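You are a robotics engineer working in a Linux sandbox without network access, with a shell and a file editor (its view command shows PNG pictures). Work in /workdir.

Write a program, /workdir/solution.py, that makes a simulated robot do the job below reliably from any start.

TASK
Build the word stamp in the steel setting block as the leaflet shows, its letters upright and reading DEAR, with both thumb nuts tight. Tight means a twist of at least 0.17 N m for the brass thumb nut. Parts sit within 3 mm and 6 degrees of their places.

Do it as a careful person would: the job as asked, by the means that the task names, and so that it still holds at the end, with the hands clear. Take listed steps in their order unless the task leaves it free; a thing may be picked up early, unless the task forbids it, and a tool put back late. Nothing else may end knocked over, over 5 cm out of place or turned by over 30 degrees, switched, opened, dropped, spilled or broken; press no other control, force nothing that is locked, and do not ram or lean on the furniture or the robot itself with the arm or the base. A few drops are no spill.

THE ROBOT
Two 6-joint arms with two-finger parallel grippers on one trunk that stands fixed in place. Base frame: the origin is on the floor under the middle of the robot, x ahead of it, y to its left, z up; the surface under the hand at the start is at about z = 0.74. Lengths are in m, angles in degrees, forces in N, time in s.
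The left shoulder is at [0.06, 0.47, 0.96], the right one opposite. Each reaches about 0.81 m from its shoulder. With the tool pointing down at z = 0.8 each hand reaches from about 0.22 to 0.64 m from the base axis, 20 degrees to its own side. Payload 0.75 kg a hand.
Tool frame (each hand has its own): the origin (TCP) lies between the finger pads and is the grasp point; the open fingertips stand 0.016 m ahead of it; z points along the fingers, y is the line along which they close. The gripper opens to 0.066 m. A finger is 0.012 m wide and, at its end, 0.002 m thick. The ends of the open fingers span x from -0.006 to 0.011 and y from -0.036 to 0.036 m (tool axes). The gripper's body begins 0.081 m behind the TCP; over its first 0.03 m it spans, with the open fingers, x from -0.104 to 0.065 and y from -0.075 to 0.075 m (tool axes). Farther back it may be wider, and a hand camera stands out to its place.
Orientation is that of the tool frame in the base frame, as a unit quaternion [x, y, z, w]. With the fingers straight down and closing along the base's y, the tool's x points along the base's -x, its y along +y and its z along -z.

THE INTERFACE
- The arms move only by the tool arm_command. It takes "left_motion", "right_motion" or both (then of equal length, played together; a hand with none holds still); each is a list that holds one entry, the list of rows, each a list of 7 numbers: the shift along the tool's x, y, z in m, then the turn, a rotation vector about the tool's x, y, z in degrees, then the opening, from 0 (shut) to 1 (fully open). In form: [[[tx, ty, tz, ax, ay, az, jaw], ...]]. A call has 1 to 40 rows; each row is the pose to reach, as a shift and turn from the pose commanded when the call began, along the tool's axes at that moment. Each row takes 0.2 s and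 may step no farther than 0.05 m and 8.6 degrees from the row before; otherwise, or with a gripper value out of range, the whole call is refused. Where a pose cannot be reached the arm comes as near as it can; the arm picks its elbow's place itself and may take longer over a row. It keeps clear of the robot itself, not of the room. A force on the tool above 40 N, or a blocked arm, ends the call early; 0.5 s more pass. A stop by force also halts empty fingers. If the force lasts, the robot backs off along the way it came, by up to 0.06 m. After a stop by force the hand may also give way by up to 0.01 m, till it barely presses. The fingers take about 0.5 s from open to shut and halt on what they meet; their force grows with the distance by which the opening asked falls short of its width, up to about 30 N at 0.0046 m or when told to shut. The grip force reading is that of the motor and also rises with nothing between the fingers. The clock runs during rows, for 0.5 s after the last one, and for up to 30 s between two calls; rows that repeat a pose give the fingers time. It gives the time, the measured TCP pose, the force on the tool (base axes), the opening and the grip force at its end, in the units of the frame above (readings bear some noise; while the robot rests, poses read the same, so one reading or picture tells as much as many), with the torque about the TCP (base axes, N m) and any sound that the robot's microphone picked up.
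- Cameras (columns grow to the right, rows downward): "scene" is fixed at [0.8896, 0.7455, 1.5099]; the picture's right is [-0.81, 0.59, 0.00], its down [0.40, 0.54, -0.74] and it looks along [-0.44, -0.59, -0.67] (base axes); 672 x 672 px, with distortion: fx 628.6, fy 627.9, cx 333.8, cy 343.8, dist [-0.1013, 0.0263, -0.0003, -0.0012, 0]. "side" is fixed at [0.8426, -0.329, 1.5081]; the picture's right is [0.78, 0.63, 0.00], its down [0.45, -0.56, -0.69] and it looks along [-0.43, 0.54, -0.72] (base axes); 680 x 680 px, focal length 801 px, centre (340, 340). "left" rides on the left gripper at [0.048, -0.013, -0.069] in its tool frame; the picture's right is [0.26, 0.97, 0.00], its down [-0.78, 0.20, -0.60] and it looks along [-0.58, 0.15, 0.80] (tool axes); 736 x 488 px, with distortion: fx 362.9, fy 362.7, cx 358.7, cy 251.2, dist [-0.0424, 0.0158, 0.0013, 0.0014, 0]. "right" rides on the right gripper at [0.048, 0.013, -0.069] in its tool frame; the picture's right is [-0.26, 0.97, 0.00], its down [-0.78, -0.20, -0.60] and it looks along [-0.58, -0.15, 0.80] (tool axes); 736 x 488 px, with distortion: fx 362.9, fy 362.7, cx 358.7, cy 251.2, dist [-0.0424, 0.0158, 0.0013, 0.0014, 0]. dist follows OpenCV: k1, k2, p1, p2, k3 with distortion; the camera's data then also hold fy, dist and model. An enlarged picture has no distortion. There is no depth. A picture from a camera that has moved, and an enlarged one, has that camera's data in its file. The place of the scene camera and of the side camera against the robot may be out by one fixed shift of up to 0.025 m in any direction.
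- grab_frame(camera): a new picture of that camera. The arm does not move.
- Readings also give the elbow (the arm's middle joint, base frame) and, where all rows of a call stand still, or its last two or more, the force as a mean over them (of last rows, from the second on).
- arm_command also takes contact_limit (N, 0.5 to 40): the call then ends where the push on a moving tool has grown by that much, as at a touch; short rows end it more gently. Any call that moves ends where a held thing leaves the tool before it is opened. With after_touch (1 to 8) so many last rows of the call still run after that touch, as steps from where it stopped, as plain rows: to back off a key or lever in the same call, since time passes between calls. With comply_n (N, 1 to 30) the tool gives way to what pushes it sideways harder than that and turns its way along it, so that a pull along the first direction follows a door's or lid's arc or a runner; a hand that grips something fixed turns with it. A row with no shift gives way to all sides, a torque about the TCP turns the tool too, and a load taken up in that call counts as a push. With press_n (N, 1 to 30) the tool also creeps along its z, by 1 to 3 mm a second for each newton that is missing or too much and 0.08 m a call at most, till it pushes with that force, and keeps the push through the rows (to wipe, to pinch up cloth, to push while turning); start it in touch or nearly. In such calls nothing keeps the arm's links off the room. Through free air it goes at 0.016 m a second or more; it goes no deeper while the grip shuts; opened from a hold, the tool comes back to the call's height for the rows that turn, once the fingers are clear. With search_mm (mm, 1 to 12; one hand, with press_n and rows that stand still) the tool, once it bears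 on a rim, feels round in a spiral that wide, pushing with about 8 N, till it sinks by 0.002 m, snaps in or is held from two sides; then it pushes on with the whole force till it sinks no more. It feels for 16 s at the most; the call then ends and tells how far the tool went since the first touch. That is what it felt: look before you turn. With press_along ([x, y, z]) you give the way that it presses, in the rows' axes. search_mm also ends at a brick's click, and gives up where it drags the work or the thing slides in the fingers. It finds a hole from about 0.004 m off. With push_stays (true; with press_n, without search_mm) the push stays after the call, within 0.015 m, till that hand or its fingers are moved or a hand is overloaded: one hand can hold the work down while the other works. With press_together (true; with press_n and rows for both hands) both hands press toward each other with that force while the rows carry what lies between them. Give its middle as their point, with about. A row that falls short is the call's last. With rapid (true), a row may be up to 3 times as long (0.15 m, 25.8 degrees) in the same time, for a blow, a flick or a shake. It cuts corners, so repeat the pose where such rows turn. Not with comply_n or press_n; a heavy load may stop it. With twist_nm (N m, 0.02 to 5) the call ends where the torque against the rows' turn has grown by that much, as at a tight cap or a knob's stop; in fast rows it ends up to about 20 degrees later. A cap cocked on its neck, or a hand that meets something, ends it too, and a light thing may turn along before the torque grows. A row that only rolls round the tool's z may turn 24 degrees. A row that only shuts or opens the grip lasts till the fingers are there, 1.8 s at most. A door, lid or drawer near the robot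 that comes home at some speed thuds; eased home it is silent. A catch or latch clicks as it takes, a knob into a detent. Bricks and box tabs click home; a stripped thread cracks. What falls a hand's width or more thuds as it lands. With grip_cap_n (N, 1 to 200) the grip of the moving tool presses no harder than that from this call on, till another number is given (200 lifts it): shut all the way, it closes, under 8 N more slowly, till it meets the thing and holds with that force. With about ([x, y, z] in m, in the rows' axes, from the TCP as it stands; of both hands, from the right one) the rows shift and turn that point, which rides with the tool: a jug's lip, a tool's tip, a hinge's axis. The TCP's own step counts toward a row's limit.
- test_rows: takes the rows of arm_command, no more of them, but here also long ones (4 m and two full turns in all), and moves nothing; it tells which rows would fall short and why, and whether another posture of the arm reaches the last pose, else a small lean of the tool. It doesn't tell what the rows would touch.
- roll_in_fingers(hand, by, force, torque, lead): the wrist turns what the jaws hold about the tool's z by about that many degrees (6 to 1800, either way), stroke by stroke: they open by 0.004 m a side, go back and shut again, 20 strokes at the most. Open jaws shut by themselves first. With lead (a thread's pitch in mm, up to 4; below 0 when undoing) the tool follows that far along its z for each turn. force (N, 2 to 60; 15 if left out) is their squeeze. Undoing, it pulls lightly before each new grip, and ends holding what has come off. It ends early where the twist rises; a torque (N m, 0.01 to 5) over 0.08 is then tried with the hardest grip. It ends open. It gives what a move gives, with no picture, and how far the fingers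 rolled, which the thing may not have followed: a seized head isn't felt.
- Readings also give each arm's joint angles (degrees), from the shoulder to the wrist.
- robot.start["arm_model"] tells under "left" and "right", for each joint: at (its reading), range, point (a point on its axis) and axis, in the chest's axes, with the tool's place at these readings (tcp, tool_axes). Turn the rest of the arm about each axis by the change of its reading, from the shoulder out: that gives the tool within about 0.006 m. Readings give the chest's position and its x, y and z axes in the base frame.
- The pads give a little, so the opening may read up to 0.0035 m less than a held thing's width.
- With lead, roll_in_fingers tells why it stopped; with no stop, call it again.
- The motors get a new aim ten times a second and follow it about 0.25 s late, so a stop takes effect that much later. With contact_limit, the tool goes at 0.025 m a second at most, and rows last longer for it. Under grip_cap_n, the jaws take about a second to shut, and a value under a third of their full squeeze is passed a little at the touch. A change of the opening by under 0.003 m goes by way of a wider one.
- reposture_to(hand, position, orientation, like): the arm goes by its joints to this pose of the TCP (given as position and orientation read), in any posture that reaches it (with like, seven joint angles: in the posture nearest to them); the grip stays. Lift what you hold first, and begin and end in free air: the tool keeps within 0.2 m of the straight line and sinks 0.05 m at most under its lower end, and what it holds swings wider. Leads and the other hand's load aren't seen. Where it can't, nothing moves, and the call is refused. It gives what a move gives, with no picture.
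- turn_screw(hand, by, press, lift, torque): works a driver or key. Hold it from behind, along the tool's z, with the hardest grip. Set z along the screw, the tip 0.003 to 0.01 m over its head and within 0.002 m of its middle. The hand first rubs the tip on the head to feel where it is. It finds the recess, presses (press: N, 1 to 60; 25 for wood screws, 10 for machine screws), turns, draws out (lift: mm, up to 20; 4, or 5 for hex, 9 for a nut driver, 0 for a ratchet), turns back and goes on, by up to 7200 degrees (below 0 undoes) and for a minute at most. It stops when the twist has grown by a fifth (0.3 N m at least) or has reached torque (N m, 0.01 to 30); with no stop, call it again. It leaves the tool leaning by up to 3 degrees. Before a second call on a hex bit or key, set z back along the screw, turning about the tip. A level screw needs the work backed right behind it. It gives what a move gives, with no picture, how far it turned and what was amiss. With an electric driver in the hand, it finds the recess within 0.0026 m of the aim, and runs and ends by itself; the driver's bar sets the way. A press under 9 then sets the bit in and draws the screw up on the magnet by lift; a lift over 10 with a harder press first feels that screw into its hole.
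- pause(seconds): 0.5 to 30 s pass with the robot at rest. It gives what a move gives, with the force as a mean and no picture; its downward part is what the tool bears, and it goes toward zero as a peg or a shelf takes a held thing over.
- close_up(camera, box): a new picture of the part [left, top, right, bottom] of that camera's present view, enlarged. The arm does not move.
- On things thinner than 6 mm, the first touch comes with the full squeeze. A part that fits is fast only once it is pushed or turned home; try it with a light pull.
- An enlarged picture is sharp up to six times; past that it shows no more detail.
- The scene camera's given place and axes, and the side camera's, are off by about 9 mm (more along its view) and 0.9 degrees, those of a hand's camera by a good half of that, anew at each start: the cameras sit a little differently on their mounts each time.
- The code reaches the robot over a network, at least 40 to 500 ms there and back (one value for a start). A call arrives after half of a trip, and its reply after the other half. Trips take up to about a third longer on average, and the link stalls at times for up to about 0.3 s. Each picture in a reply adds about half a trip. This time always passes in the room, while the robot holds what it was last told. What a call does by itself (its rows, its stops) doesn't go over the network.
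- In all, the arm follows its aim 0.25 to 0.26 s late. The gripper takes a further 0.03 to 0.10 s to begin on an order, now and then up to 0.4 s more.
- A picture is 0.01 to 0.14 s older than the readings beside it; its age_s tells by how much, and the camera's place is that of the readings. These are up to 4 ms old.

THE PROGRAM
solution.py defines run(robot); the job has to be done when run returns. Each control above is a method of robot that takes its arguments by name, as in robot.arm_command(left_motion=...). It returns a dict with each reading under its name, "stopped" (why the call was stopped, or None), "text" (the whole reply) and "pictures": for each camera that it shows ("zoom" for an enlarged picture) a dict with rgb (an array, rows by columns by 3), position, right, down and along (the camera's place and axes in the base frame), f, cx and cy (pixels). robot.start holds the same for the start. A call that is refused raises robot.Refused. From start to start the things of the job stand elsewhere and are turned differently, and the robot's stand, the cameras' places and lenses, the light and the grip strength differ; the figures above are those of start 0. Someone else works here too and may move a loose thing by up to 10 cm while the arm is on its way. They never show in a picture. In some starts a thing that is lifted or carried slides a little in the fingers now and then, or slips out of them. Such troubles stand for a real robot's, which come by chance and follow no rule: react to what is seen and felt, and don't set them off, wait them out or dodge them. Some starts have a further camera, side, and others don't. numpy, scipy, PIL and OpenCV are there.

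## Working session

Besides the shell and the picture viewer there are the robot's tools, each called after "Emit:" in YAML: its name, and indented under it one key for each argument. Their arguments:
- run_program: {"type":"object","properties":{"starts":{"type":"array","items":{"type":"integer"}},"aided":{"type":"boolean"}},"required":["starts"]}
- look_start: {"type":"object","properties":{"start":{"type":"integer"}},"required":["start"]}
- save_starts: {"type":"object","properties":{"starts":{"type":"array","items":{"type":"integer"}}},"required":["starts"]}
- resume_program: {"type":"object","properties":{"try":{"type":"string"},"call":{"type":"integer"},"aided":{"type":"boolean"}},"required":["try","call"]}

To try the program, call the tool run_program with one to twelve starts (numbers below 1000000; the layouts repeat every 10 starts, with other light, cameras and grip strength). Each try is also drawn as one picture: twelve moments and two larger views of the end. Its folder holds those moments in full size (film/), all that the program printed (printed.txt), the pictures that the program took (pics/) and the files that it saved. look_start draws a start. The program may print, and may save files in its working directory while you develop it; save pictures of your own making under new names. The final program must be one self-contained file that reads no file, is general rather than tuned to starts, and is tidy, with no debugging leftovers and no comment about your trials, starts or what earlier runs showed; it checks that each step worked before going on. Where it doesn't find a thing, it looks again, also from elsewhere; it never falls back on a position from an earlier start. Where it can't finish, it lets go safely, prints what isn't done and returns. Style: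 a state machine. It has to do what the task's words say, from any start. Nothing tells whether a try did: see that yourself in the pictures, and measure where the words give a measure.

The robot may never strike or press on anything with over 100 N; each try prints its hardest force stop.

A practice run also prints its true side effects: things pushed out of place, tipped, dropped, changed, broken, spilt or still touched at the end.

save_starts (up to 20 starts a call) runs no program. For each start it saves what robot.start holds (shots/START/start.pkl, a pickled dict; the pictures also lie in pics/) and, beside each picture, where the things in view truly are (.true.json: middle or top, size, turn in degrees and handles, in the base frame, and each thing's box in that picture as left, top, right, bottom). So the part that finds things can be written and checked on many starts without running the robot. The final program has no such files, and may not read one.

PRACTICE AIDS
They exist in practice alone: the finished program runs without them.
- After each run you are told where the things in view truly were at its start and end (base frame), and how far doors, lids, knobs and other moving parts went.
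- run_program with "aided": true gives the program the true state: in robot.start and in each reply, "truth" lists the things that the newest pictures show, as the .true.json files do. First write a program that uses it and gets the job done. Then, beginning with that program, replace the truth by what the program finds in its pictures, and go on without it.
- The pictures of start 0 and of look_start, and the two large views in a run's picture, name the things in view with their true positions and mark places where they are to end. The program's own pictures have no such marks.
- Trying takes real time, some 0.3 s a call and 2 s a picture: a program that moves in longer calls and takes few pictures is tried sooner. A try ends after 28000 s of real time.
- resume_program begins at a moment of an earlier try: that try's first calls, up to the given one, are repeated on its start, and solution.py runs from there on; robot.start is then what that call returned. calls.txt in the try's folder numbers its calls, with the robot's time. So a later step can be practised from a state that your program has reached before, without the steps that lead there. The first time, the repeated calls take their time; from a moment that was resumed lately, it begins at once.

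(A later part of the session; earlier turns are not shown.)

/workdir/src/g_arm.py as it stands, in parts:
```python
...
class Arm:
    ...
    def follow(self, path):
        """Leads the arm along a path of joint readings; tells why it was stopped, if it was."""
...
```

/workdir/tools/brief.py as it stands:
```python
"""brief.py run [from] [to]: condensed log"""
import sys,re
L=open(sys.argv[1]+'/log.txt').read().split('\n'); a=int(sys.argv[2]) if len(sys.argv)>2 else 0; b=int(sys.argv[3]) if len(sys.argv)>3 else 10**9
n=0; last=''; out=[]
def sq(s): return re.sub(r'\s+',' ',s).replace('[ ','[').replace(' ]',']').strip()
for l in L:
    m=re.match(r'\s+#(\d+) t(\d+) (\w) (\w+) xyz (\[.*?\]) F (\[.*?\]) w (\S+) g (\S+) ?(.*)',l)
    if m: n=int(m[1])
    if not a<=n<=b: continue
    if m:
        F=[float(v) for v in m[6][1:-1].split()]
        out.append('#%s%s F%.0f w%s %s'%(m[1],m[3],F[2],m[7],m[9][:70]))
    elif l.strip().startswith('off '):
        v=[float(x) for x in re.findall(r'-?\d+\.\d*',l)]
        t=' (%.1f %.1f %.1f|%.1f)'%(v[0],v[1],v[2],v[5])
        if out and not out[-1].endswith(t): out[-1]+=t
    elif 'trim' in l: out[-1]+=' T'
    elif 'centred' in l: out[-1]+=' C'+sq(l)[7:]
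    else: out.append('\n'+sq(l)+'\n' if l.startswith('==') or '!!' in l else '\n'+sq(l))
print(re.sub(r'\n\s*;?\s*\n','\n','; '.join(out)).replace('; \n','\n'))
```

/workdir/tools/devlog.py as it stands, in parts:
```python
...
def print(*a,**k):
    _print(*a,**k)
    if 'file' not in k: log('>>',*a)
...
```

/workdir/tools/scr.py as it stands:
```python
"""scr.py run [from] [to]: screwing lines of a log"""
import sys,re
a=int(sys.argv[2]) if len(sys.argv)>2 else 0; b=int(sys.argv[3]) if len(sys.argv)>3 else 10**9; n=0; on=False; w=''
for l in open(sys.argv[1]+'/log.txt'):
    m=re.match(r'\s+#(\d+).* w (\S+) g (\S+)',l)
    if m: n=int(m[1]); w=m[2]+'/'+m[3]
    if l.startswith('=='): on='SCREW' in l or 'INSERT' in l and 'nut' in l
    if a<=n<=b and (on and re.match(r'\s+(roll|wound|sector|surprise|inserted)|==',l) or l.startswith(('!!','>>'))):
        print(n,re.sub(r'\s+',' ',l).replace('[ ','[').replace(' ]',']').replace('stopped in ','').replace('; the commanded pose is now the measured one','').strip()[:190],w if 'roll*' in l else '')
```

```bash
cd /workdir && python tools/scr.py runs/040_start110 | head -60; echo; python tools/scr.py runs/040_start114 | head -50
```

```text
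42 >> The frame is put in place. 
124 >> The letter D is put in place. 
181 >> The letter E is put in place. 
215 >> The letter A is put in place. 
250 >> The letter R is put in place. 
306 >> The handle is put in place. 
310 !! TROUBLE the first nut is not where it was 
310 >> pick: the first nut is not where it was 
327 == INSERT first nut at 327 cpu 89 
328 surprise setting block 24 
346 inserted True 6.8 
346 sector [159.27 -160.73] 
347 roll* q5 -160 twist 0.081 T 0.028 Fz -2 h 6.8 lvl 4.4 astray [0.5 -0. 0.1] lag [-0.84 -1.52] 23.6/33
350 >> The first nut is put in place. 
350 == SCREW first nut at 351 cpu 94 
362 sector [153.99 -156.01] 
364 roll q5 154 twist 0.001 T -0.019 Fz -1 h 5.8 lvl 5.8 astray [1.5 -1.7 -4.6] lag [-1.28 -1.5] 
365 roll q5 104 twist 0.005 T -0.018 Fz -1 h 5.8 lvl 5.8 astray [-1.4 -2.8 -5.5] lag [-1.16 -1.59] 
366 roll q5 154 twist -0.010 T -0.030 Fz -1 h 5.8 lvl 5.8 astray [2.2 -2.3 -5.7] lag [-1.04 -1.72] 
367 roll q5 104 twist 0.031 T 0.013 Fz -1 h 5.8 lvl 5.8 astray [-0.8 -2.7 -6.3] lag [-1.03 -1.68] 
368 roll q5 154 twist -0.000 T -0.008 Fz -1 h 5.8 lvl 5.8 astray [2.3 -1.4 -6.2] lag [-1.06 -1.58] 
369 roll q5 104 twist 0.028 T -0.021 Fz -1 h 5.8 lvl 5.8 astray [-0.9 -3.5 -6.] lag [-0.95 -1.84] 
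370 roll q5 154 twist 0.031 T 0.017 Fz -1 h 5.8 lvl 5.8 astray [2.2 -1.7 -4.9] lag [-0.93 -1.44] 
371 roll q5 104 twist 0.026 T 0.027 Fz -1 h 5.8 lvl 5.8 astray [-0.8 -3.2 -5.7] lag [-0.99 -1.44] 
372 roll q5 154 twist -0.007 T -0.013 Fz -0 h 5.8 lvl 5.8 astray [2.2 -1.4 -4.3] lag [-0.92 -1.43] 
373 roll q5 104 twist 0.030 T 0.019 Fz -1 h 5.8 lvl 5.8 astray [-1. -2.6 -4.6] lag [-0.83 -1.55] 
374 roll q5 154 twist 0.006 T -0.034 Fz -1 h 5.8 lvl 5.8 astray [1.4 -1.1 -4.8] lag [-0.81 -1.44] 
375 roll q5 104 twist 0.011 T 0.013 Fz 0 h 5.8 lvl 5.8 astray [-0.8 -2.8 -5.5] lag [-0.82 -1.52] 
375 !! TROUBLE the fingers do not come to rest round the first nut 
375 >> screw: the fingers do not come to rest round the first nut 
378 == SCREW first nut at 378 cpu 99 
381 surprise setting block 23 
386 sector [153.93 -156.07] 
388 roll q5 154 twist -0.006 T -0.007 Fz 1 h 6.0 lvl 6.0 astray [1.8 -2.1 -4.9] lag [-0.49 -1.28] 
389 roll q5 104 twist 0.029 T 0.052 Fz 1 h 6.0 lvl 6.0 astray [-1.5 -3.5 -5.7] lag [-0.34 -1.8] 
390 roll q5 154 twist -0.016 T -0.008 Fz 0 h 6.0 lvl 6.0 astray [2.2 -2.3 -7.4] lag [-0.52 -1.54] 
391 roll q5 104 twist 0.059 T 0.017 Fz 1 h 6.0 lvl 6.0 astray [-0.8 -2.9 -3.7] lag [-0.37 -1.46] 
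392 roll q5 154 twist 0.005 T -0.016 Fz 1 h 6.0 lvl 6.0 astray [2. -1.4 -4.8] lag [-0.53 -1.07] 
393 roll q5 104 twist 0.029 T -0.023 Fz 0 h 6.0 lvl 6.0 astray [-1.3 -3.3 -4.] lag [-0.36 -1.57] 
394 roll q5 154 twist -0.016 T -0.060 Fz 1 h 6.0 lvl 6.0 astray [1.3 -1.3 -4.8] lag [-0.33 -1.46] 
395 roll q5 104 twist 0.012 T -0.017 Fz -0 h 6.0 lvl 6.0 astray [-0.9 -3.1 -5.8] lag [-0.37 -1.52] 
396 roll q5 154 twist 0.007 T -0.053 Fz 0 h 6.0 lvl 6.0 astray [2.2 -1.7 -6.] lag [-0.39 -1.6] 
397 roll q5 104 twist 0.042 T 0.030 Fz 0 h 6.0 lvl 6.0 astray [-1. -3.1 -5.7] lag [-0.53 -1.31] 
398 roll q5 154 twist -0.011 T -0.065 Fz 0 h 6.0 lvl 6.0 astray [1.5 -1.2 -3.6] lag [-0.43 -1.35] 
399 roll q5 104 twist 0.056 T 0.013 Fz 1 h 6.0 lvl 6.0 astray [-0.6 -2.6 -4.3] lag [-0.48 -1.19] 
399 !! TROUBLE the fingers do not come to rest round the first nut 
399 >> screw: the fingers do not come to rest round the first nut 
402 == SCREW first nut at 402 cpu 103 
410 sector [153.84 -156.16] 
412 roll q5 154 twist -0.020 T -0.019 Fz -0 h 6.2 lvl 6.2 astray [2.1 -2.6 -5.7] lag [-0.37 -1.67] 
413 roll q5 104 twist 0.037 T 0.022 Fz 1 h 6.2 lvl 6.2 astray [-0.8 -3.7 -6.] lag [-0.57 -1.24] 
414 roll q5 154 twist -0.017 T 0.004 Fz 0 h 6.2 lvl 6.2 astray [1.9 -1.6 -4.9] lag [-0.51 -1.53] 
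415 roll q5 104 twist 0.047 T 0.010 Fz -0 h 6.2 lvl 6.2 astray [-1. -2.6 -4.9] lag [-0.44 -1.56] 
416 roll q5 154 twist 0.009 T -0.013 Fz -1 h 6.2 lvl 6.2 astray [2.1 -1.7 -4.9] lag [-0.45 -1.4] 
417 roll q5 104 twist 0.028 T 0.013 Fz 0 h 6.2 lvl 6.2 astray [-1.1 -3.2 -4.4] lag [-0.4 -1.42] 
418 roll q5 154 twist -0.017 T -0.033 Fz -0 h 6.2 lvl 6.2 astray [1.7 -1.6 -4.9] lag [-0.54 -1.13] 
419 roll q5 104 twist 0.012 T -0.010 Fz 0 h 6.2 lvl 6.2 astray [-1.3 -3.2 -5.4] lag [-0.48 -1.66] 
420 roll q5 154 twist -0.000 T 0.018 Fz 1 h 6.2 lvl 6.2 astray [1.7 -1.6 -5.3] lag [-0.57 -1.31] 
421 roll q5 104 twist 0.005 T -0.007 Fz -0 h 6.2 lvl 6.2 astray [-0.6 -4.3 -5.] lag [-0.47 -1.64] 
422 roll q5 154 twist -0.017 T -0.024 Fz -1 h 6.2 lvl 6.2 astray [1.3 -1.2 -5.1] lag [-0.46 -1.46] 

9 !! TROUBLE the left arm was stopped: it fell short 
9 >> survey: the left arm was stopped: it fell short 
48 >> The frame is put in place. 
220 !! TROUBLE the letter D is not where it was 
220 >> pick: the letter D is not where it was 
277 >> The letter D is put in place. 
312 >> The letter E is put in place. 
348 >> The letter A is put in place. 
385 >> The letter R is put in place. 
422 >> The handle is put in place. 
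452 == INSERT first nut at 452 cpu 99 
468 inserted True 7.8 
468 sector [161.2 71.2] 
469 roll* q5 71 twist 0.026 T 0.024 Fz -3 h 7.8 lvl 6.8 astray [-2.1 -1.3 2.4] lag [-0.79 0.24] 23.6/21
472 >> The first nut is put in place. 
472 == SCREW first nut at 473 cpu 104 
474 surprise setting block 21 
474 surprise frame 39 
476 surprise frame 43 
485 sector [-3.31 -153.31] 
487 roll q5 -3 twist -0.013 T 0.036 Fz -1 h 7.8 lvl 7.8 astray [-0.3 -0.6 5.3] lag [-1.07 0.69] 
488 roll q5 -53 twist 0.032 T -0.017 Fz -1 h 7.8 lvl 7.8 astray [-0.6 -0.9 5.8] lag [-1.06 0.77] 
489 roll q5 -3 twist 0.003 T 0.004 Fz -1 h 7.8 lvl 7.8 astray [0.8 -1.2 6.1] lag [-0.9 0.6] 
490 roll q5 -53 twist 0.068 T 0.000 Fz -2 h 7.8 lvl 7.8 astray [0.3 -2.2 6.2] lag [-0.73 0.55] 
491 roll q5 -3 twist -0.028 T 0.028 Fz -0 h 7.8 lvl 7.8 astray [0.8 -1.1 4.4] lag [-0.8 0.63] 
492 roll q5 -53 twist 0.088 T 0.034 Fz -1 h 7.8 lvl 7.8 astray [-0.9 -0.7 4.5] lag [-0.76 0.4] 
493 roll q5 -3 twist -0.022 T -0.011 Fz -1 h 7.8 lvl 7.8 astray [-0.3 -1.3 5.1] lag [-0.71 0.51] 
494 roll q5 -53 twist 0.051 T 0.016 Fz -0 h 7.8 lvl 7.8 astray [-0. -2.1 5.2] lag [-0.68 0.58] 
495 roll q5 -3 twist -0.010 T -0.002 Fz -0 h 7.8 lvl 7.8 astray [0.4 -1. 4.1] lag [-0.56 0.17] 
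496 roll q5 -53 twist 0.061 T 0.007 Fz -1 h 7.8 lvl 7.8 astray [-0.5 -1. 4.] lag [-0.66 0.57] 
497 roll q5 -3 twist 0.004 T -0.002 Fz -0 h 7.8 lvl 7.8 astray [-0.6 -1.2 4.2] lag [-0.64 0.37] 
498 roll q5 -53 twist 0.065 T -0.014 Fz -1 h 7.8 lvl 7.8 astray [-0.6 -1.5 4.8] lag [-0.55 0.37] 
498 !! TROUBLE the fingers do not come to rest round the first nut 
498 >> screw: the fingers do not come to rest round the first nut 
501 == SCREW first nut at 501 cpu 107 
502 surprise frame 42 
504 surprise handle 21 
504 surprise frame 27 
511 sector [-3.04 -153.04] 
513 roll q5 -3 twist -0.049 T -0.043 Fz -0 h 7.8 lvl 7.8 astray [-1.7 -0.1 2.1] lag [-0.16 -0.12] 
513 wound h 7.86 gap 5.94 handle frame [-0.85 0.09 29.36 -2.9 -0.46 -0.6] block [484.12 110.79 94.18] 
516 roll* q5 -152 twist 0.083 T 0.015 Fz -0 h 7.9 lvl 7.3 astray [0.6 0.1 2.9] lag [-0.39 0.38] 23.6/21
518 roll q5 -3 twist -0.005 T 0.016 Fz -0 h 7.4 lvl 7.4 astray [-1.3 -0.1 3.8] lag [-0.15 0.18] 
519 roll q5 -53 twist 0.040 T 0.053 Fz -0 h 7.4 lvl 7.4 astray [-0.3 -0.4 4.2] lag [-0.18 0.35] 
520 roll q5 -3 twist 0.002 T -0.006 Fz 2 h 7.4 lvl 7.4 astray [-0.4 0.1 4.1] lag [-0.08 0.14] 
521 roll q5 -53 twist 0.076 T -0.007 Fz 0 h 7.4 lvl 7.4 astray [-0.6 -1.2 4.2] lag [-0.15 0.29] 
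522 roll q5 -3 twist -0.007 T -0.006 Fz -0 h 7.4 lvl 7.4 astray [0.7 -0.1 3.8] lag [-0.2 0.33] 
523 roll q5 -53 twist 0.024 T -0.034 Fz 0 h 7.4 lvl 7.4 astray [-0.7 -1.6 4.] lag [-0.15 0.27] 
524 roll q5 -3 twist 0.022 T 0.015 Fz 1 h 7.4 lvl 7.4 astray [1. -0.1 4.] lag [-0.15 0.27] 
525 roll q5 -53 twist 0.003 T -0.034 Fz 0 h 7.4 lvl 7.4 astray [0.3 -1.5 3.7] lag [-0.21 0.33] Exception ignored on flushing sys.stdout:
BrokenPipeError: [Errno 32] Broken pipe
Exception ignored on flushing sys.stdout:
BrokenPipeError: [Errno 32] Broken pipe
```

```bash
cd /workdir && python - <<E
import numpy as np
np.set_printoptions(precision=2,suppress=True,linewidth=220)
PLAY = np.array([0.12, 0.72, 0.33, 0.09, 0.1, 0.22])
for s in (110,114):
    d=np.loadtxt(f'runs/040_start{s}/follow.txt')
    print(s)
    for i,r in enumerate(d):
        if r[0]>0 and i%2==0: print(i,int(r[1]),int(r[2]),'q',r[3:9].round(0),'off',r[15:21]-r[21:27]*PLAY,'err',r[-3:].round(1))
E
```

```text
110
0 1 11 q [52. -0. 95. -0. 86. 37.] off [-0.14 -0.13 -0.21  0.08 -0.07 -0.33] err [-1.   0.3 -1.9]
2 1 9 q [ 66.  55.  16.   2. 108.  52.] off [ 0.07  2.09 -4.45 -0.05  2.4  -0.26] err [0.7 0.4 0.2]
4 1 3 q [ 50.  39.  86.   2.  55. 137.] off [ 0.08 -0.35  0.45 -0.24 -0.59  0.1 ] err [-0.1 -0.3 -0.8]
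6 1 7 q [ 46.  44.  71.   2.  64. 125.] off [ 0.03 -0.2  -0.19  0.14  0.34 -0.17] err [-1.3  0.6 -1.8]
8 1 2 q [ 40.  53.  57.   2.  71. 119.] off [ 0.07 -0.34  0.03 -0.05 -0.14 -0.07] err [-1.2  0.6 -0.6]
10 1 39 q [ 41.  49.  56.   2.  74. -60.] off [ 0.2  -0.07 -0.03  0.01 -0.15  0.12] err [0.3 1.1 2.8]
12 1 1 q [ 40.  54.  57.   2.  68. -60.] off [ 0.11 -0.04 -0.17 -0.09 -0.13  0.19] err [-0.3  0.9  0.4]
14 1 8 q [ 38.  52.  56. -17.  94. -38.] off [ 0.01  0.05 -0.39 -0.17  0.54 -0.21] err [-0.4 -1.6  1.3]
16 1 1 q [ 38.  57.  58. -18.  89. -37.] off [ 0.03 -0.07 -0.84 -0.16  0.28 -0.27] err [-2.4  1.3 -2. ]
18 1 2 q [ 52.  39.  96.  49.  26. 102.] off [-0.02 -0.27 -0.12 -0.28 -0.04  0.68] err [-1.  -1.9  1.1]
20 1 9 q [59. 47. 59.  2. 73. 61.] off [ 0.01  0.04 -0.3  -0.17  0.4   0.12] err [ 0.6 -1.1  3. ]
22 1 1 q [60. 52. 60.  2. 68. 61.] off [-0.06 -0.05 -0.49  0.11 -0.18  0.15] err [-0.9  1.9 -0.6]
24 1 3 q [ 37.  43.  70.   2.  67. -63.] off [-0.01 -0.22 -0.34  0.06  0.01 -0.01] err [-1.1  0.1 -0.3]
26 1 3 q [ 37.  43.  69.   2.  69. -63.] off [ 0.18 -0.31 -0.48  0.06  0.4   0.4 ] err [-0.1  0.2 -2.5]
36 1 3 q [57. 48. 65.  2. 66. 57.] off [-0.02  0.2  -0.76 -0.09  0.46  0.27] err [-1.3  0.3 -0.7]
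38 1 19 q [ 39.  45.  66.   2.  70. -61.] off [ 0.11  0.05 -0.41  0.    0.31  0.11] err [0.5 0.2 0.7]
40 1 2 q [ 39.  46.  67.   2.  66. -61.] off [ 0.08 -0.08 -0.48 -0.19  0.2   0.35] err [-0.9  0.2 -1.1]
42 1 18 q [ 49.  12. 122. -11.  41.  65.] off [ 0.01  0.01 -0.26  0.11  0.08 -0.22] err [ 0.2 -0.3  1.8]
44 1 1 q [ 49.  20. 123. -14.  31.  69.] off [ 0.01 -0.16 -0.24  0.07  0.12 -0.13] err [0.  0.1 0.1]
46 1 5 q [ 38.  43.  70.  12.  62. -67.] off [ 0.04  0.24 -0.86 -0.02  0.45 -0.08] err [-1.6 -0.2  0.9]
48 1 3 q [ 38.  43.  68.  11.  64. -66.] off [-0.07 -0.35 -0.42  0.09  0.19 -0.05] err [-0.9  0.5 -3.1]
50 1 3 q [ 64.  49.  63.   2.  67. -85.] off [-0.03  0.16 -0.81 -0.03  0.31  0.24] err [-0.6  1.   0.4]
52 1 17 q [ 37.  43.  69.   3.  67. -63.] off [ 0.06  0.41 -1.3  -0.07  1.06 -0.1 ] err [-0.9  0.5  0.5]
54 1 2 q [ 43.  51.  57.   2.  71. -57.] off [-0.04  0.14 -0.81  0.19  0.38 -0.56] err [-0.3  0.7  0.3]
56 1 24 q [ 28. -24. 106.   2.  97.  14.] off [-0.17  0.9  -0.75  0.19  0.43 -0.06] err [-2.7  1.   3.9]
64 1 24 q [53. 42. 72.  2. 65. -6.] off [-0.09 -0.07 -0.46 -0.08  0.29 -0.18] err [-0.9 -0.3 -2.6]
66 1 1 q [53. 47. 74.  2. 58. -6.] off [-0.15 -0.03 -0.55  0.11  0.48 -0.3 ] err [-0.2 -0.3 -1.2]
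68 1 3 q [ 38.  42.  68.   2.  69. -62.] off [ 0.07  0.12 -0.92 -0.13  0.42 -0.11] err [-0.8  1.5 -0.5]
70 1 3 q [ 39.  42.  66.   2.  72. -62.] off [-0.07 -0.28 -0.5   0.04  0.27  0.12] err [-0.8  0.9 -2.1]
72 1 3 q [ 59.  34.  96.   2.  49. -30.] off [-0.14 -0.05 -0.45  0.07  0.38 -0.25] err [-0.3 -1.   0.9]
74 1 15 q [72. 12. 99.  2. 68. 73.] off [-0.07  0.2  -0.54  0.13  0.66 -0.2 ] err [ 0.6 -0.4  1.9]
76 1 3 q [ 48.  26. 112.   2.  43. 169.] off [ 0.06 -0.06 -0.47  0.24  0.47 -0.31] err [ 1.   1.  -0.4]
78 1 22 q [45. 51. 49.  2. 79. 19.] off [ 0.08  0.27 -1.1  -0.22  0.69  0.08] err [-1.7  1.4  0.2]
80 1 2 q [45. 52. 49.  2. 78. 19.] off [ 0.04  0.45 -1.27 -0.06  0.63 -0.14] err [-0.7  1.5  1. ]
82 1 34 q [45. 50. 46.  1. 84. 94.] off [ 0.04  0.42 -1.21  0.06  0.95 -0.1 ] err [0.5 0.1 1.9]
84 1 1 q [45. 52. 51.  1. 76. 95.] off [-0.13  0.75 -1.66  0.01  1.   -0.44] err [-1.3 -0.6  1.2]
86 1 7 q [45. 50. 46.  1. 83. 64.] off [-0.07  0.24 -1.2   0.07  0.73 -0.2 ] err [-0.2  0.2 -0.2]
88 1 1 q [45. 52. 52.  1. 74. 65.] off [ 0.03  0.51 -1.26 -0.27  0.74 -0.24] err [-0.1 -0.5  1.4]
90 1 11 q [45. 50. 46.  2. 83. 34.] off [-0.08  0.34 -1.03 -0.01  0.58 -0.36] err [-0.8 -0.6  2.2]
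92 1 1 q [45. 52. 53.  2. 74. 34.] off [-0.    0.27 -1.08 -0.06  0.54  0.09] err [-0.1  0.1 -0.3]
94 1 11 q [45. 50. 46.  2. 83. 34.] off [-0.05  0.36 -1.63 -0.03  1.12 -0.42] err [-0.3 -0.2 -0.9]
96 1 1 q [45. 52. 53.  1. 74. 34.] off [-0.    0.51 -1.69 -0.02  0.97 -0.21] err [-0.1  0.9 -0.5]
98 1 11 q [45. 50. 46.  2. 83. 34.] off [ 0.05  0.5  -1.12 -0.13  0.61 -0.04] err [ 0.3 -0.6  3.9]
100 1 1 q [45. 52. 52.  1. 74. 34.] off [-0.09  0.26 -0.69 -0.19  0.1  -0.05] err [-0.4 -1.2  1.3]
102 1 11 q [45. 50. 46.  2. 83. 34.] off [ 0.12  0.2  -1.39 -0.18  0.84  0.27] err [-0.4  1.  -1.4]
104 1 1 q [45. 52. 53.  1. 74. 34.] off [-0.12  0.25 -1.25  0.16  0.73 -0.06] err [-0.7 -0.3 -0.6]
114
0 1 11 q [52. -0. 95. -0. 86. 37.] off [-0.04 -0.24 -0.13  0.1  -0.11  0.02] err [-0.5  0.3 -2.2]
2 0 9 q [ 66.  53.  20.   5. 107.  48.] off [0. 0. 0. 0. 0. 0.] err [ 0.7  1.4 -0.3]
4 1 13 q [51. -1. 95.  5. 86. 34.] off [ 0.07 -0.25  0.22 -0.07 -0.2   0.15] err [ 0.5 -0.3 -0.4]
6 1 9 q [ 66.  57.  11.   5. 111.  49.] off [-0.06 -0.15  0.32  0.15  0.   -0.38] err [ 0.8 -0.6  0.7]
8 1 3 q [ 51.  53.  58.   5.  69. 136.] off [-0.   -0.23 -0.   -0.23  0.02  0.02] err [-0.8  0.2 -1.7]
10 1 8 q [ 44.  60.  41.   6.  80. 134.] off [ 0.13 -0.22 -0.23  0.01 -0.01  0.42] err [-0.5  2.  -2.3]
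12 1 2 q [ 40.  61.  41.   5.  78. 131.] off [-0.13 -0.35 -0.51  0.08 -0.02 -0.14] err [-3.1 -0.5 -2. ]
14 1 3 q [ 39.  57.  39.   6.  83. 131.] off [ 0.18  0.05  1.02 -0.04 -1.26 -0.25] err [1.3 0.4 8.8]
16 1 2 q [ 39.  60.  44.   7.  75. 130.] off [ 0.15  0.76  0.95 -0.07 -1.58  0.19] err [ 1.1 -0.2  7.9]
18 1 3 q [ 39.  53.  47.   7.  78. 130.] off [ 0.21  0.41  0.83  0.09 -1.12 -0.18] err [0.8 0.6 1.9]
20 1 1 q [ 39.  59.  47.   7.  73. 130.] off [ 0.27  0.48  1.03 -0.16 -1.39 -0.08] err [ 0.3 -0.4  1.5]
22 1 3 q [ 39.  52.  51.   7.  76. 131.] off [ 0.19  0.31  0.56  0.04 -0.98 -0.22] err [-1.2  0.4 -1.4]
24 1 1 q [ 39.  56.  53.   7.  70. 131.] off [ 0.22  0.63  0.59 -0.14 -1.16  0.16] err [-1.   0.1  0.8]
26 1 24 q [ 27. -23. 105.   5.  98.   9.] off [ 0.65  0.35  1.74 -0.02 -1.71  0.42] err [1.2 0.9 5. ]
38 1 3 q [60. 59. 44.  5. 77. 60.] off [ 0.12  0.95  0.35  0.05 -1.06 -0.08] err [-2.   0.2  0.8]
40 1 18 q [ 36.  44.  67.   7.  68. -51.] off [ 0.28  0.16  1.32 -0.01 -1.68 -0.03] err [ 0.7 -0.6 -1.9]
42 1 2 q [ 37.  45.  67.   5.  67. -51.] off [ 0.15  1.06  0.34  0.17 -1.09 -0.18] err [-0.4  0.1  2.1]
44 1 17 q [ 40.  24. 101.   5.  55.  65.] off [ 0.05  1.02  0.52  0.12 -1.13 -0.32] err [-0.6 -1.   3. ]
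46 1 1 q [ 40.  30. 103.   5.  47.  65.] off [ 0.2   1.27  0.16  0.13 -1.07 -0.4 ] err [-0.3  0.8  1.7]
48 1 4 q [ 38.  48.  60.   6.  72. -50.] off [ 0.18  0.72  0.7   0.02 -1.37 -0.12] err [-0.5 -0.6 -0.2]
50 1 3 q [ 38.  48.  59.   6.  74. -50.] off [ 0.27  0.04  1.05  0.27 -1.49 -0.29] err [-0.8  0.4 -4.7]
52 1 3 q [ 53.  26. 107.   5.  47.  -7.] off [ 0.1   1.02  0.77  0.32 -1.55 -0.18] err [-0.5 -0.6  2.6]
54 1 12 q [ 40.  43.  70.   5.  68. -47.] off [ 0.21  0.42  0.78  0.09 -1.2  -0.32] err [-0.6  0.3 -4. ]
56 1 2 q [ 40.  53.  53.   5.  74. -48.] off [ 0.1   0.81  0.79  0.26 -1.05  0.08] err [ 0.5 -1.2  1.8]
58 1 28 q [ 44.  29.  93.   5.  58. 157.] off [ 0.18  0.53  0.99  0.29 -1.34  0.12] err [0.6 0.  1.2]
60 1 1 q [ 45.  35.  94.   5.  51. 158.] off [ 0.04  0.82  0.7   0.16 -1.27 -0.56] err [-1.1 -0.8  0.7]
62 1 5 q [ 42.  56.  45.   5.  79. -45.] off [ 0.09  0.47  0.94  0.01 -0.99 -0.34] err [ 0.4 -1.7 -1.5]
64 1 3 q [ 42.  57.  42.   5.  82. -45.] off [ 0.09 -0.76  2.23  0.06 -1.95 -0.25] err [-0.8  0.1 -6.9]
66 1 3 q [ 60.  44.  77.   5.  59. 122.] off [ 0.06  0.99  0.28  0.48 -0.88 -0.62] err [-0.7  1.   2.6]
68 1 12 q [ 45.  52.  48.   5.  81. 137.] off [ 0.18  0.68  0.4   0.2  -0.77 -0.29] err [-1.2  1.6 -0.9]
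70 1 2 q [ 40.  53.  49.   5.  78. 133.] off [ 0.14  0.67  0.81  0.17 -1.21 -0.13] err [-1.   0.8 -0.2]
72 1 24 q [ 26. -23. 105.   5.  98.  10.] off [-0.19  0.4   1.6   0.22 -1.34 -0.65] err [-0.7 -1.   2.2]
80 1 24 q [60. 39. 77.  4. 64. 59.] off [ 0.22  0.52  0.51 -0.   -0.96  0.07] err [-0.7  3.8 -2.3]
82 1 1 q [61. 45. 76.  4. 58. 60.] off [ 0.24  0.63  0.83 -0.07 -1.6  -0.16] err [-0.3  1.5  1.4]
84 1 3 q [34. 40. 70.  7. 71. 81.] off [ 0.14  0.1   1.26  0.29 -1.52 -0.35] err [-0.2 -0.5 -1.4]
86 1 3 q [34. 39. 68.  6. 75. 72.] off [-0.04 -0.22  1.33  0.14 -1.39 -0.28] err [ 0.2  0.6 -3.8]
88 1 3 q [ 35.  39.  73.   6.  66. -24.] off [-0.02  0.99 -0.11 -0.02 -0.5   0.1 ] err [-3.  -0.2  2. ]
90 1 3 q [ 34.  40.  66.   6.  76. -53.] off [ 0.23 -0.41  1.67  0.1  -1.61 -0.58] err [ 0.8 -0.7 -3.3]
92 1 3 q [ 35.  40.  72.   5.  67. -23.] off [ 0.17  0.55  1.11  0.1  -1.38 -0.23] err [1.  0.2 4.1]
94 1 3 q [ 34.  38.  69.   7.  72. -52.] off [ 0.29  0.23  0.68  0.22 -0.96 -0.47] err [-0.5  0.8 -3.7]
96 1 3 q [ 35.  40.  73.   4.  66. -23.] off [ 0.07  0.87  0.33  0.21 -0.76 -0.32] err [-0.9  0.3  1.2]
98 1 3 q [ 33.  40.  66.  10.  75. -66.] off [-0.01 -0.04  0.91  0.29 -1.15 -0.4 ] err [ 0.   0.6 -4.5]
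100 1 3 q [ 34.  41.  70.   7.  68. -24.] off [ 0.07  0.42  1.27  0.18 -1.42 -0.15] err [ 0.8 -1.2  3.7]
102 1 3 q [ 33.  39.  67.   9.  74. -65.] off [-0.03 -0.31  1.31  0.3  -1.22 -0.22] err [ 0.6  0.4 -4.9]
104 1 3 q [ 34.  40.  72.   7.  66. -24.] off [ 0.19  0.4   1.29  0.16 -1.54 -0.08] err [0.4 0.5 3.5]
106 1 39 q [ 26. -23. 104.   5.  98.   9.] off [ 0.18  0.07  1.94 -0.03 -1.45  0.08] err [ 0.9 -1.7  3.2]
```

```bash
cd /workdir && python tools/brief.py runs/040_start114 40 225 | cut -c1-420 | grep -v "^sight.* ok\|^->" | head -150
```

```text
#40l F1 w38.0  (-0.1 -0.8 -5.7|0.0); #41l F-1 w38.0  (1.2 -2.4 -1.8|-0.2); #42l F0 w38.0  (0.7 -2.5 -1.3|-0.1); #43l F3 w38.0  (0.7 -2.4 -0.7|-0.1); #44l F7 w38.0  (0.7 -2.3 0.1|-0.2); #45l F11 w38.0  (0.6 -2.2 0.2|-0.1)
inserted True -0.3; #46l F11 w43.9 stopped in row 1 (left hand): the force on the tool passed its limit a; #47l F-3 w44.2 ; #48l F-1 w65.8 
== VERIFY frame at 48 cpu 26
look v049 left
== CHOOSE frame at 49 cpu 27
sits frame True setting block [-0.53 -0.99 10.48 -0.4 1.39 0.31]
>> The frame is put in place.
move frame left hold [1.2 0. 22.5 0. 0.] -> setting block [0. 0. 10. 0. 0. 0.]
== CHOOSE frame at 49 cpu 27
sits frame True setting block [-0.53 -0.99 10.48 -0.4 1.39 0.31]
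sits letter D False table [530.6 -60.48 0.01 -0.01 -0.01 41.11]
move frame left hold [1.2 0. 22.5 0. 0.] -> setting block [-0.53 -0.99 10.48 -0.4 1.39 0.31]
== DRAW frame at 49 cpu 28
; #50l F-1 w65.8 
look v051 left
look v053 left
draw [-28.28 28.28 0.]; #61l F1 w37.9 ; #62l F-4 w37.9 
haul lag [0.08 -1.83 0.71 0.06 -1.38 -0.15] miss [-0.07 -0.08 0.83 0.15 -0.03 -0.35]; #63l F-4 w37.9 
haul lag [-0. -1.62 0.28 0.19 -1.08 -0.47] miss [-0.08 0.14 0.4 0.13 0.3 -0.32]; #64l F-5 w37.9 
haul lag [0.11 -1.66 0.53 -0.15 -1.19 -0.31] miss [0.11 0.1 0.65 -0.34 -0.1 0.16]; #65l F-4 w37.9 
haul lag [0.02 -1.95 1.22 0.01 -1.74 -0.46] miss [-0.09 -0.2 1.34 0.17 -0.55 -0.15]; #66l F-4 w37.9 
haul lag [-0.04 -1.77 0.75 0.13 -1.65 -0.5] miss [-0.06 -0.02 0.87 0.12 0.08 -0.05]; #67l F1 w37.9 
haul lag [-0.04 -0.05 -0.01 -0.04 -0.9 -0.44] miss [0. 0.27 0.11 -0.17 0.75 0.07]; #68l F-2 w37.9 
haul lag [-0.04 -0.1 0.32 -0.26 -1.02 -0.27] miss [0. 0.22 0.44 -0.21 -0.11 0.17]; #69l F-5 w37.9 
haul lag [-0.09 -1.88 0.86 -0.12 -1.16 -0.31] miss [-0.05 -0.13 0.98 0.13 -0.15 -0.04]; #70l F-5 w37.9 
haul lag [-0.17 -1.84 0.86 0.01 -1.35 -0.38] miss [-0.08 -0.09 0.98 0.14 -0.18 -0.08]; #71l F-4 w37.9 
haul lag [-0.24 -1.74 0.62 0.13 -1.28 -0.35] miss [-0.07 0.01 0.74 0.11 0.07 0.04]; #72l F1 w37.9 
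haul lag [-0.22 -0.29 0.45 -0.03 -0.98 -0.12] miss [0.02 0.02 0.57 -0.15 0.3 0.23]; #73l F0 w37.9 
haul lag [-0.2 -0.26 0.4 -0.18 -0.66 0.12] miss [0.02 0.05 0.52 -0.15 0.32 0.24]; #74l F-0 w37.9 
haul lag [-0.25 -0.32 0.58 -0.17 -0.77 0.21] miss [-0.05 -0.01 0.7 0.01 -0.12 0.09]; #75l F-3 w37.9 
haul lag [-0.3 -2.03 1.31 -0.12 -1.58 0.24] miss [-0.05 -0.27 1.43 0.05 -0.81 0.03]; #76l F-3 w37.9 
haul lag [-0.27 -2.05 1.34 -0.09 -2.16 0.05] miss [0.03 -0.3 1.46 0.02 -0.58 -0.19]; #77l F-5 w37.9 
haul lag [-0.33 -1.95 1.15 -0.21 -2.44 0.08] miss [-0.05 -0.2 1.27 -0.12 -0.28 0.03]; #78l F1 w37.9 
haul lag [-0.32 -0.11 0.05 -0.4 -1.68 0.2] miss [0.01 0.2 0.17 -0.19 0.76 0.11]; #79l F-1 w37.9 
haul lag [-0.29 -0.03 -0.1 -0.6 -0.85 0.34] miss [0.03 0.29 0.02 -0.19 0.83 0.14]; #80l F-2 w37.9 
haul lag [-0.33 -0.03 0.43 -0.56 -1.22 0.4] miss [-0.04 0.29 0.55 0.03 -0.37 0.07]; #81l F-5 w37.9 
haul lag [-0.44 -1.92 1.05 -0.31 -1.48 -0.04] miss [-0.11 -0.17 1.17 0.25 -0.26 -0.45]; #82l F-5 w37.9 
haul lag [-0.53 -1.5 0.23 -0.11 -1.12 -0.33] miss [-0.09 0.26 0.35 0.21 0.36 -0.29]; #83l F-1 w37.9 
haul lag [-0.61 -0.09 0.26 -0.03 -0.79 -0.31] miss [-0.08 0.22 0.38 0.08 0.33 0.02]; #84l F-3 w37.9 
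haul lag [-0.5 -0.14 0.54 -0.25 -1.2 0.01] miss [0.11 0.17 0.66 -0.23 -0.41 0.32]; #85l F-3 w37.9 
haul lag [-0.55 -1.95 1.3 -0.14 -1.71 -0.09] miss [-0.05 -0.21 1.42 0.12 -0.51 -0.1]; #86l F5 w37.9 
haul lag [-0.58 -0.36 0.58 -0.06 -1.44 -0.01] miss [-0.03 -0.05 0.7 0.07 0.27 0.08]; #87l F-2 w37.9 
haul lag [-0.61 -0.26 0.41 -0.1 -1.22 0.09] miss [-0.03 0.05 0.53 -0.03 0.21 0.1]; #88l F-5 w37.9 
haul lag [-0.64 -1.73 0.55 -0.13 -1.12 0.19] miss [-0.03 0.02 0.67 -0.03 0.1 0.1]; #89l F-4 w37.9 
haul lag [-0.66 -1.71 0.6 -0.16 -1.08 0.29] miss [-0.02 0.04 0.72 -0.03 0.04 0.1]; #90l F-2 w37.9 
haul lag [-0.69 -0.17 0.23 -0.22 -0.66 0.52] miss [-0.03 0.14 0.35 -0.06 0.42 0.23]; #91l F-1 w37.9 
haul lag [-0.7 -0.3 0.46 -0.27 -0.45 0.66] miss [-0.01 0.01 0.58 -0.04 0.21 0.14]; #92l F-4 w37.9 
haul lag [-0.7 -1.71 1.02 -0.19 -1.61 0.26] miss [-0. 0.04 1.14 0.08 -1.15 -0.4]; #93l F-4 w37.9 
haul lag [-0.69 -1.78 1.03 -0.09 -2. -0.2] miss [0.02 -0.04 1.15 0.1 -0.39 -0.45]; #94l F1 w37.9 
haul lag [-0.77 -0.18 0.23 -0.06 -1.41 -0.49] miss [-0.08 0.13 0.35 0.03 0.58 -0.29]; #95l F0 w37.9 
haul lag [-0.81 -0.11 0.09 -0.03 -0.76 -0.73] miss [-0.04 0.19 0.21 0.03 0.65 -0.24]; #96l F-2 w37.9 
haul lag [-0.74 -0.32 0.59 -0.29 -1.05 -0.51] miss [0.07 -0.01 0.71 -0.26 -0.28 0.21]; #97l F-6 w37.9 
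haul lag [-0.71 -1.87 0.87 -0.46 -1.25 -0.34] miss [0.03 -0.13 0.99 -0.17 -0.2 0.17]; #98l F-5 w37.9 
haul lag [-0.67 -1.82 0.83 -0.63 -1.46 -0.17] miss [0.04 -0.08 0.95 -0.17 -0.21 0.18]; #99l F-5 w37.9 
haul lag [-0.64 -1.74 0.8 -0.8 -1.72 0.] miss [0.03 -0. 0.92 -0.17 -0.26 0.17]; #100l F-4 w37.9 
haul lag [-0.72 -1.65 0.66 -0.51 -1.64 -0.06] miss [-0.08 0.09 0.78 0.29 0.08 -0.07]; #101l F1 w37.9 
haul lag [-0.8 0.03 -0.18 -0.27 -0.74 -0.06] miss [-0.08 0.33 -0.06 0.24 0.9 0.01]; #102l F-5 w37.9 ; #103l F-2 w43.8 ; #104l F-3 w43.8 ; #105l F-3 w66.0 
look v106 left
surprise frame 41
== CHOOSE frame at 106 cpu 33
sits frame True setting block [-0.89 -0.47 12.34 -0.15 2.58 0.4]
sits letter D False table [530.66 -59.74 0.01 -0.01 -0.01 41.23]
move frame left hold [1.2 0. 22.5 0. 0.] -> setting block [-0.89 -0.47 12.34 -0.15 2.58 0.4]
== DRAW frame at 106 cpu 33
; #107l F-2 w66.0 
look v108 left
look v110 left
surprise frame 56
draw [-28.28 28.28 0.]; #118l F1 w37.8 ; #119l F-5 w37.8 
haul lag [0.21 -2.21 1.48 0.02 -1.98 -0.16] miss [-0.03 -0.46 1.6 -0.04 -0.79 0.01]; #120l F-3 w37.8 
haul lag [0.16 -1.81 0.73 0. -1.73 -0.03] miss [-0.06 -0.06 0.85 -0.02 0.25 0.13]; #121l F-1 w37.8 
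haul lag [0.07 -0.15 0.33 0.11 -1.29 0.02] miss [-0.09 0.16 0.45 0.11 0.44 0.06]; #122l F-0 w37.8 
haul lag [0.03 -0.04 0.1 0.13 -1.08 -0.03] miss [-0.04 0.27 0.22 0.02 0.21 -0.05]; #123l F-6 w37.8 
haul lag [0.02 -1.82 0.77 0.04 -1.23 0.23] miss [-0.01 -0.07 0.89 -0.09 -0.16 0.26]; #124l F-4 w37.8 
haul lag [0. -1.8 0.83 -0.05 -1.46 0.47] miss [-0.02 -0.06 0.95 -0.09 -0.22 0.24]; #125l F-5 w37.8 
haul lag [0. -1.65 0.69 -0.16 -1.57 0.66] miss [-0. 0.09 0.81 -0.11 -0.11 0.19]; #126l F3 w37.8 
haul lag [-0.01 -0.26 0.32 -0.18 -1.01 0.55] miss [-0.01 0.05 0.44 -0.03 0.56 -0.11]; #127l F-2 w37.8 
haul lag [-0.08 -0.04 0.17 -0.15 -0.98 0.48] miss [-0.08 0.27 0.29 0.03 0.03 -0.08]; #128l F-6 w37.8 
haul lag [-0.12 -1.81 0.8 -0.13 -1.13 0.38] miss [-0.04 -0.06 0.92 0.02 -0.15 -0.1]; #129l F-5 w37.8 
haul lag [-0.17 -1.75 0.76 -0.11 -1.3 0.34] miss [-0.05 -0.01 0.88 0.02 -0.17 -0.04]; #130l F-5 w37.8 
haul lag [-0.22 -1.79 0.97 -0.09 -1.65 0.28] miss [-0.05 -0.04 1.09 0.02 -0.35 -0.05]; #131l F0 w37.8 
haul lag [-0.23 -0.13 0.37 -0.12 -1.27 0.18] miss [-0. 0.18 0.49 -0.03 0.38 -0.1]; #132l F-0 w37.8 
haul lag [-0.26 -0.01 0.11 -0.15 -0.75 0.06] miss [-0.03 0.29 0.23 -0.03 0.52 -0.12]; #133l F-2 w37.8 
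haul lag [-0.29 0.04 0.17 -0.26 -0.7 0.09] miss [-0.03 0.34 0.29 -0.11 0.05 0.03]; #134l F-0 w37.8 
haul lag [-0.29 -0.4 0.86 -0.37 -0.89 0.16] miss [-0. -0.1 0.98 -0.11 -0.2 0.07]; #135l F-4 w37.8 
haul lag [-0.29 -1.66 0.59 -0.48 -1. 0.23] miss [-0. 0.08 0.71 -0.11 -0.11 0.07]; #136l F-4 w37.8 
haul lag [-0.33 -1.74 0.81 -0.47 -1.25 0.22] miss [-0.04 0.01 0.93 0.01 -0.24 -0.01]; #137l F-0 w37.8 
haul lag [-0.42 -0.13 0.48 -0.36 -1.19 0.16] miss [-0.08 0.18 0.6 0.11 0.05 -0.06]; #138l F-0 w37.8 
haul lag [-0.49 -0.16 0.54 -0.24 -1.17 0.1] miss [-0.08 0.15 0.66 0.11 0.02 -0.06]; #139l F-1 w37.8 
haul lag [-0.57 -0.16 0.54 -0.13 -1.15 0.04] miss [-0.08 0.15 0.66 0.11 0.02 -0.06]; #140l F-1 w37.8 
haul lag [-0.57 -0.2 0.62 -0.26 -1.2 0.14] miss [0.01 0.1 0.74 -0.13 -0.04 0.1]; #141l F-0 w37.8 
haul lag [-0.57 -0.2 0.6 -0.39 -1.23 0.24] miss [0. 0.11 0.72 -0.13 -0.03 0.09]; #142l F0 w37.8 
haul lag [-0.57 -0.21 0.6 -0.52 -1.26 0.33] miss [0. 0.1 0.72 -0.13 -0.02 0.1]; #143l F-0 w37.8 
haul lag [-0.56 -0.21 0.6 -0.65 -1.28 0.43] miss [0. 0.1 0.72 -0.13 -0.02 0.1]; #144l F-1 w37.8 
haul lag [-0.69 -0.17 0.51 -0.41 -1.2 0.29] miss [-0.13 0.14 0.63 0.23 0.08 -0.14]; #145l F-0 w37.8 
haul lag [-0.81 -0.18 0.51 -0.18 -1.11 0.16] miss [-0.12 0.13 0.63 0.23 0.09 -0.13]; #146l F1 w37.8 
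haul lag [-0.84 -0.12 0.36 -0.21 -0.85 0.22] miss [-0.03 0.18 0.48 -0.03 0.26 0.06]; #147l F0 w37.8 
haul lag [-0.83 -0.22 0.39 -0.36 -0.54 0.36] miss [0.01 0.08 0.51 -0.15 0.31 0.15]; #148l F-1 w37.8 
haul lag [-0.85 -0.11 0.09 -0.41 0.1 0.47] miss [-0.02 0.2 0.21 -0.05 0.63 0.1]; #149l F-1 w37.8 
haul lag [-0.83 -0.1 0.06 -0.35 -0.16 0.45] miss [0.02 0.21 0.18 0.06 -0.26 -0.01]; #150l F-5 w37.8 
haul lag [-0.8 -1.5 0.32 -0.2 -0.58 0.14] miss [0.03 0.24 0.44 0.15 -0.42 -0.31]; #151l F-5 w37.8 
haul lag [-0.83 -2. 1.37 -0.18 -1.44 -0.18] miss [-0.03 -0.27 1.49 0.02 -0.86 -0.32]; #152l F-4 w37.8 
haul lag [-0.8 -1.77 0.93 -0.21 -1.77 -0.39] miss [0.03 -0.03 1.05 -0.03 -0.33 -0.2]; #153l F1 w37.8 
haul lag [-0.8 -0.11 0.3 -0.29 -1.47 -0.47] miss [0.01 0.19 0.42 -0.08 0.3 -0.09]; #154l F2 w37.8 
haul lag [-0.78 -0.23 0.35 -0.39 -0.97 -0.53] miss [0.02 0.06 0.47 -0.1 0.5 -0.05]; #155l F-3 w37.8 
haul lag [-0.74 -0.01 0.22 -0.56 -0.95 -0.25] miss [0.04 0.28 0.34 -0.17 0.02 0.28]; #156l F-4 w37.8 
haul lag [-0.73 -1.66 0.74 -0.6 -1.21 -0.13] miss [0.01 0.07 0.86 -0.04 -0.26 0.12]; #157l F-1 w37.8 
haul lag [-0.75 -0.24 0.72 -0.53 -1.31 -0.05] miss [-0.02 0.05 0.84 0.06 -0.1 0.07]; #158l F-2 w37.8 
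haul lag [-0.78 -0.17 0.56 -0.47 -1.31 0.] miss [-0.04 0.13 0.68 0.06 -0. 0.06]; #159l F-5 w37.8 ; #160l F-2 w43.6 ; #161l F-3 w43.6 ; #162l F-3 w65.7 
look v163 left
== CHOOSE frame at 163 cpu 38
sits frame True setting block [0.52 -0.14 10.52 0.16 1.93 0.55]
sits letter D False table [530.58 -60. 0.01 -0.01 -0.01 41.18]
move frame left hold [1.2 0. 22.5 0. 0.] -> setting block [0.52 -0.14 10.52 0.16 1.93 0.55]
== DRAW frame at 163 cpu 39
; #164l F-2 w65.7 
look v165 left
surprise frame 20
look v167 left
draw [-28.28 28.28 0.]; #173l F2 w37.8 ; #174l F-6 w37.8 
haul lag [0.14 -1.84 0.74 0.1 -1.29 -0.12] miss [-0.09 -0.11 0.86 0.05 -0.27 -0.14]; #175l F-5 w37.8 
haul lag [0.1 -1.75 0.66 0.12 -1.34 -0.18] miss [-0.05 -0.02 0.78 0.02 -0.06 -0.06]; #176l F-5 w37.8 
haul lag [0.03 -1.78 0.75 0.15 -1.46 -0.26] miss [-0.07 -0.05 0.87 0.02 -0.12 -0.08]; #177l F-5 w37.8 
haul lag [-0.02 -1.71 0.69 0.17 -1.59 -0.34] miss [-0.05 0.02 0.81 0.02 -0.13 -0.07]; #178l F-0 w37.8 
haul lag [0.1 -0.1 0.17 -0.13 -0.96 -0.05] miss [0.12 0.18 0.29 -0.3 0.64 0.29]; #179l F-3 w37.8 
haul lag [0.05 -0.02 0.06 -0.27 -0.62 0.14] miss [-0.05 0.27 0.18 -0.13 0.34 0.19]; #180l F2 w37.8 
haul lag [0.02 -0.18 0.32 -0.29 -0.25 0.33] miss [-0.03 0.1 0.44 -0.03 0.37 0.19]; #181l F-1 w37.8 
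haul lag [-0.03 -0.15 0.24 -0.23 -0.49 0.27] miss [-0.05 0.13 0.36 0.06 -0.25 -0.06]; #182l F-6 w37.8 
haul lag [-0.08 -1.65 0.61 -0.21 -0.81 0.08] miss [-0.06 0.07 0.73 0.03 -0.32 -0.19]; #183l F-4 w37.8 
haul lag [-0.13 -1.73 0.86 -0.19 -1.18 -0.09] miss [-0.05 -0.01 0.98 0.01 -0.37 -0.17]; #184l F-4 w37.8 
haul lag [-0.19 -1.7 0.83 -0.18 -1.57 -0.1] miss [-0.06 0.02 0.95 0.01 -0.39 -0.01]; #185l F1 w37.8 
haul lag [-0.25 -0.25 0.47 -0.11 -1.26 -0.08] miss [-0.06 0.03 0.59 0.07 0.31 0.02]; #186l F0 w37.8 
haul lag [-0.32 -0.14 0.26 -0.04 -0.84 -0.07] miss [-0.07 0.14 0.38 0.07 0.42 0.01]; #187l F-2 w37.8 
haul lag [-0.36 -0.04 0.07 -0.06 -0.58 -0.] miss [-0.04 0.24 0.19 -0.03 0.26 0.07]; #188l F-7 w37.8 
haul lag [-0.35 -1.73 0.78 -0.19 -0.9 0.12] miss [0.01 -0.01 0.9 -0.13 -0.33 0.13]; #189l F-5 w37.8 
haul lag [-0.33 -1.4 0.3 -0.37 -0.74 0.33] miss [0.03 0.32 0.42 -0.18 0.16 0.21]; #190l F-1 w37.8 
haul lag [-0.32 0.05 0.29 -0.55 -0.57 0.52] miss [0.01 0.32 0.41 -0.18 0.17 0.19]; #191l F-0 w37.8 
haul lag [-0.35 0.01 0.31 -0.61 -0.37 0.64] miss [-0.03 0.29 0.43 -0.06 0.2 0.11]; #192l F-0 w37.8 
haul lag [-0.43 0.17 0.02 -0.37 -0.33 0.26] miss [-0.07 0.44 0.14 0.24 0.04 -0.37]; #193l F0 w37.8 
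haul lag [-0.5 -0.29 0.82 -0.26 -0.65 -0.07] miss [-0.07 -0.01 0.94 0.12 -0.32 -0.33]; #194l F-5 w37.8 
haul lag [-0.52 -1.61 0.67 -0.27 -0.97 -0.14] miss [-0.02 0.1 0.79 -0.02 -0.31 -0.07]; #195l F-0 w37.8 
haul lag [-0.61 -0.11 0.26 -0.22 -0.56 -0.4] miss [-0.09 0.16 0.38 0.05 0.4 -0.26]; #196l F-0 w37.8 
haul lag [-0.58 -0.07 0.17 -0.43 -0.16 -0.27] miss [0.03 0.21 0.29 -0.21 0.4 0.13]; #197l F-3 w37.8 
haul lag [-0.57 -0.13 0.35 -0.44 -0.43 -0.12] miss [0.01 0.14 0.47 -0.01 -0.27 0.15]; #198l F-5 w37.8 
haul lag [-0.64 -1.91 1.1 -0.32 -1.1 -0.11] miss [-0.07 -0.2 1.22 0.12 -0.67 0.01]; #199l F-4 w37.8 
haul lag [-0.64 -1.71 0.91 -0.34 -1.68 0.04] miss [-0. -0. 1.03 -0.02 -0.58 0.15]; #200l F-3 w37.8 
haul lag [-0.69 -1.51 0.45 -0.19 -1.51 0.04] miss [-0.05 0.2 0.57 0.15 0.17 0.]; #201l F0 w37.8 
haul lag [-0.77 -0.03 0.29 -0.03 -1.22 0.11] miss [-0.08 0.24 0.41 0.15 0.29 0.07]; #202l F-2 w37.8 
haul lag [-0.78 0.03 0.22 -0.13 -0.97 0.34] miss [-0.01 0.31 0.34 -0.1 0.26 0.23]; #203l F0 w37.8 
haul lag [-0.78 -0.06 0.33 -0.23 -0.72 0.42] miss [0. 0.21 0.45 -0.1 0.25 0.09]; #204l F-1 w37.8 
```

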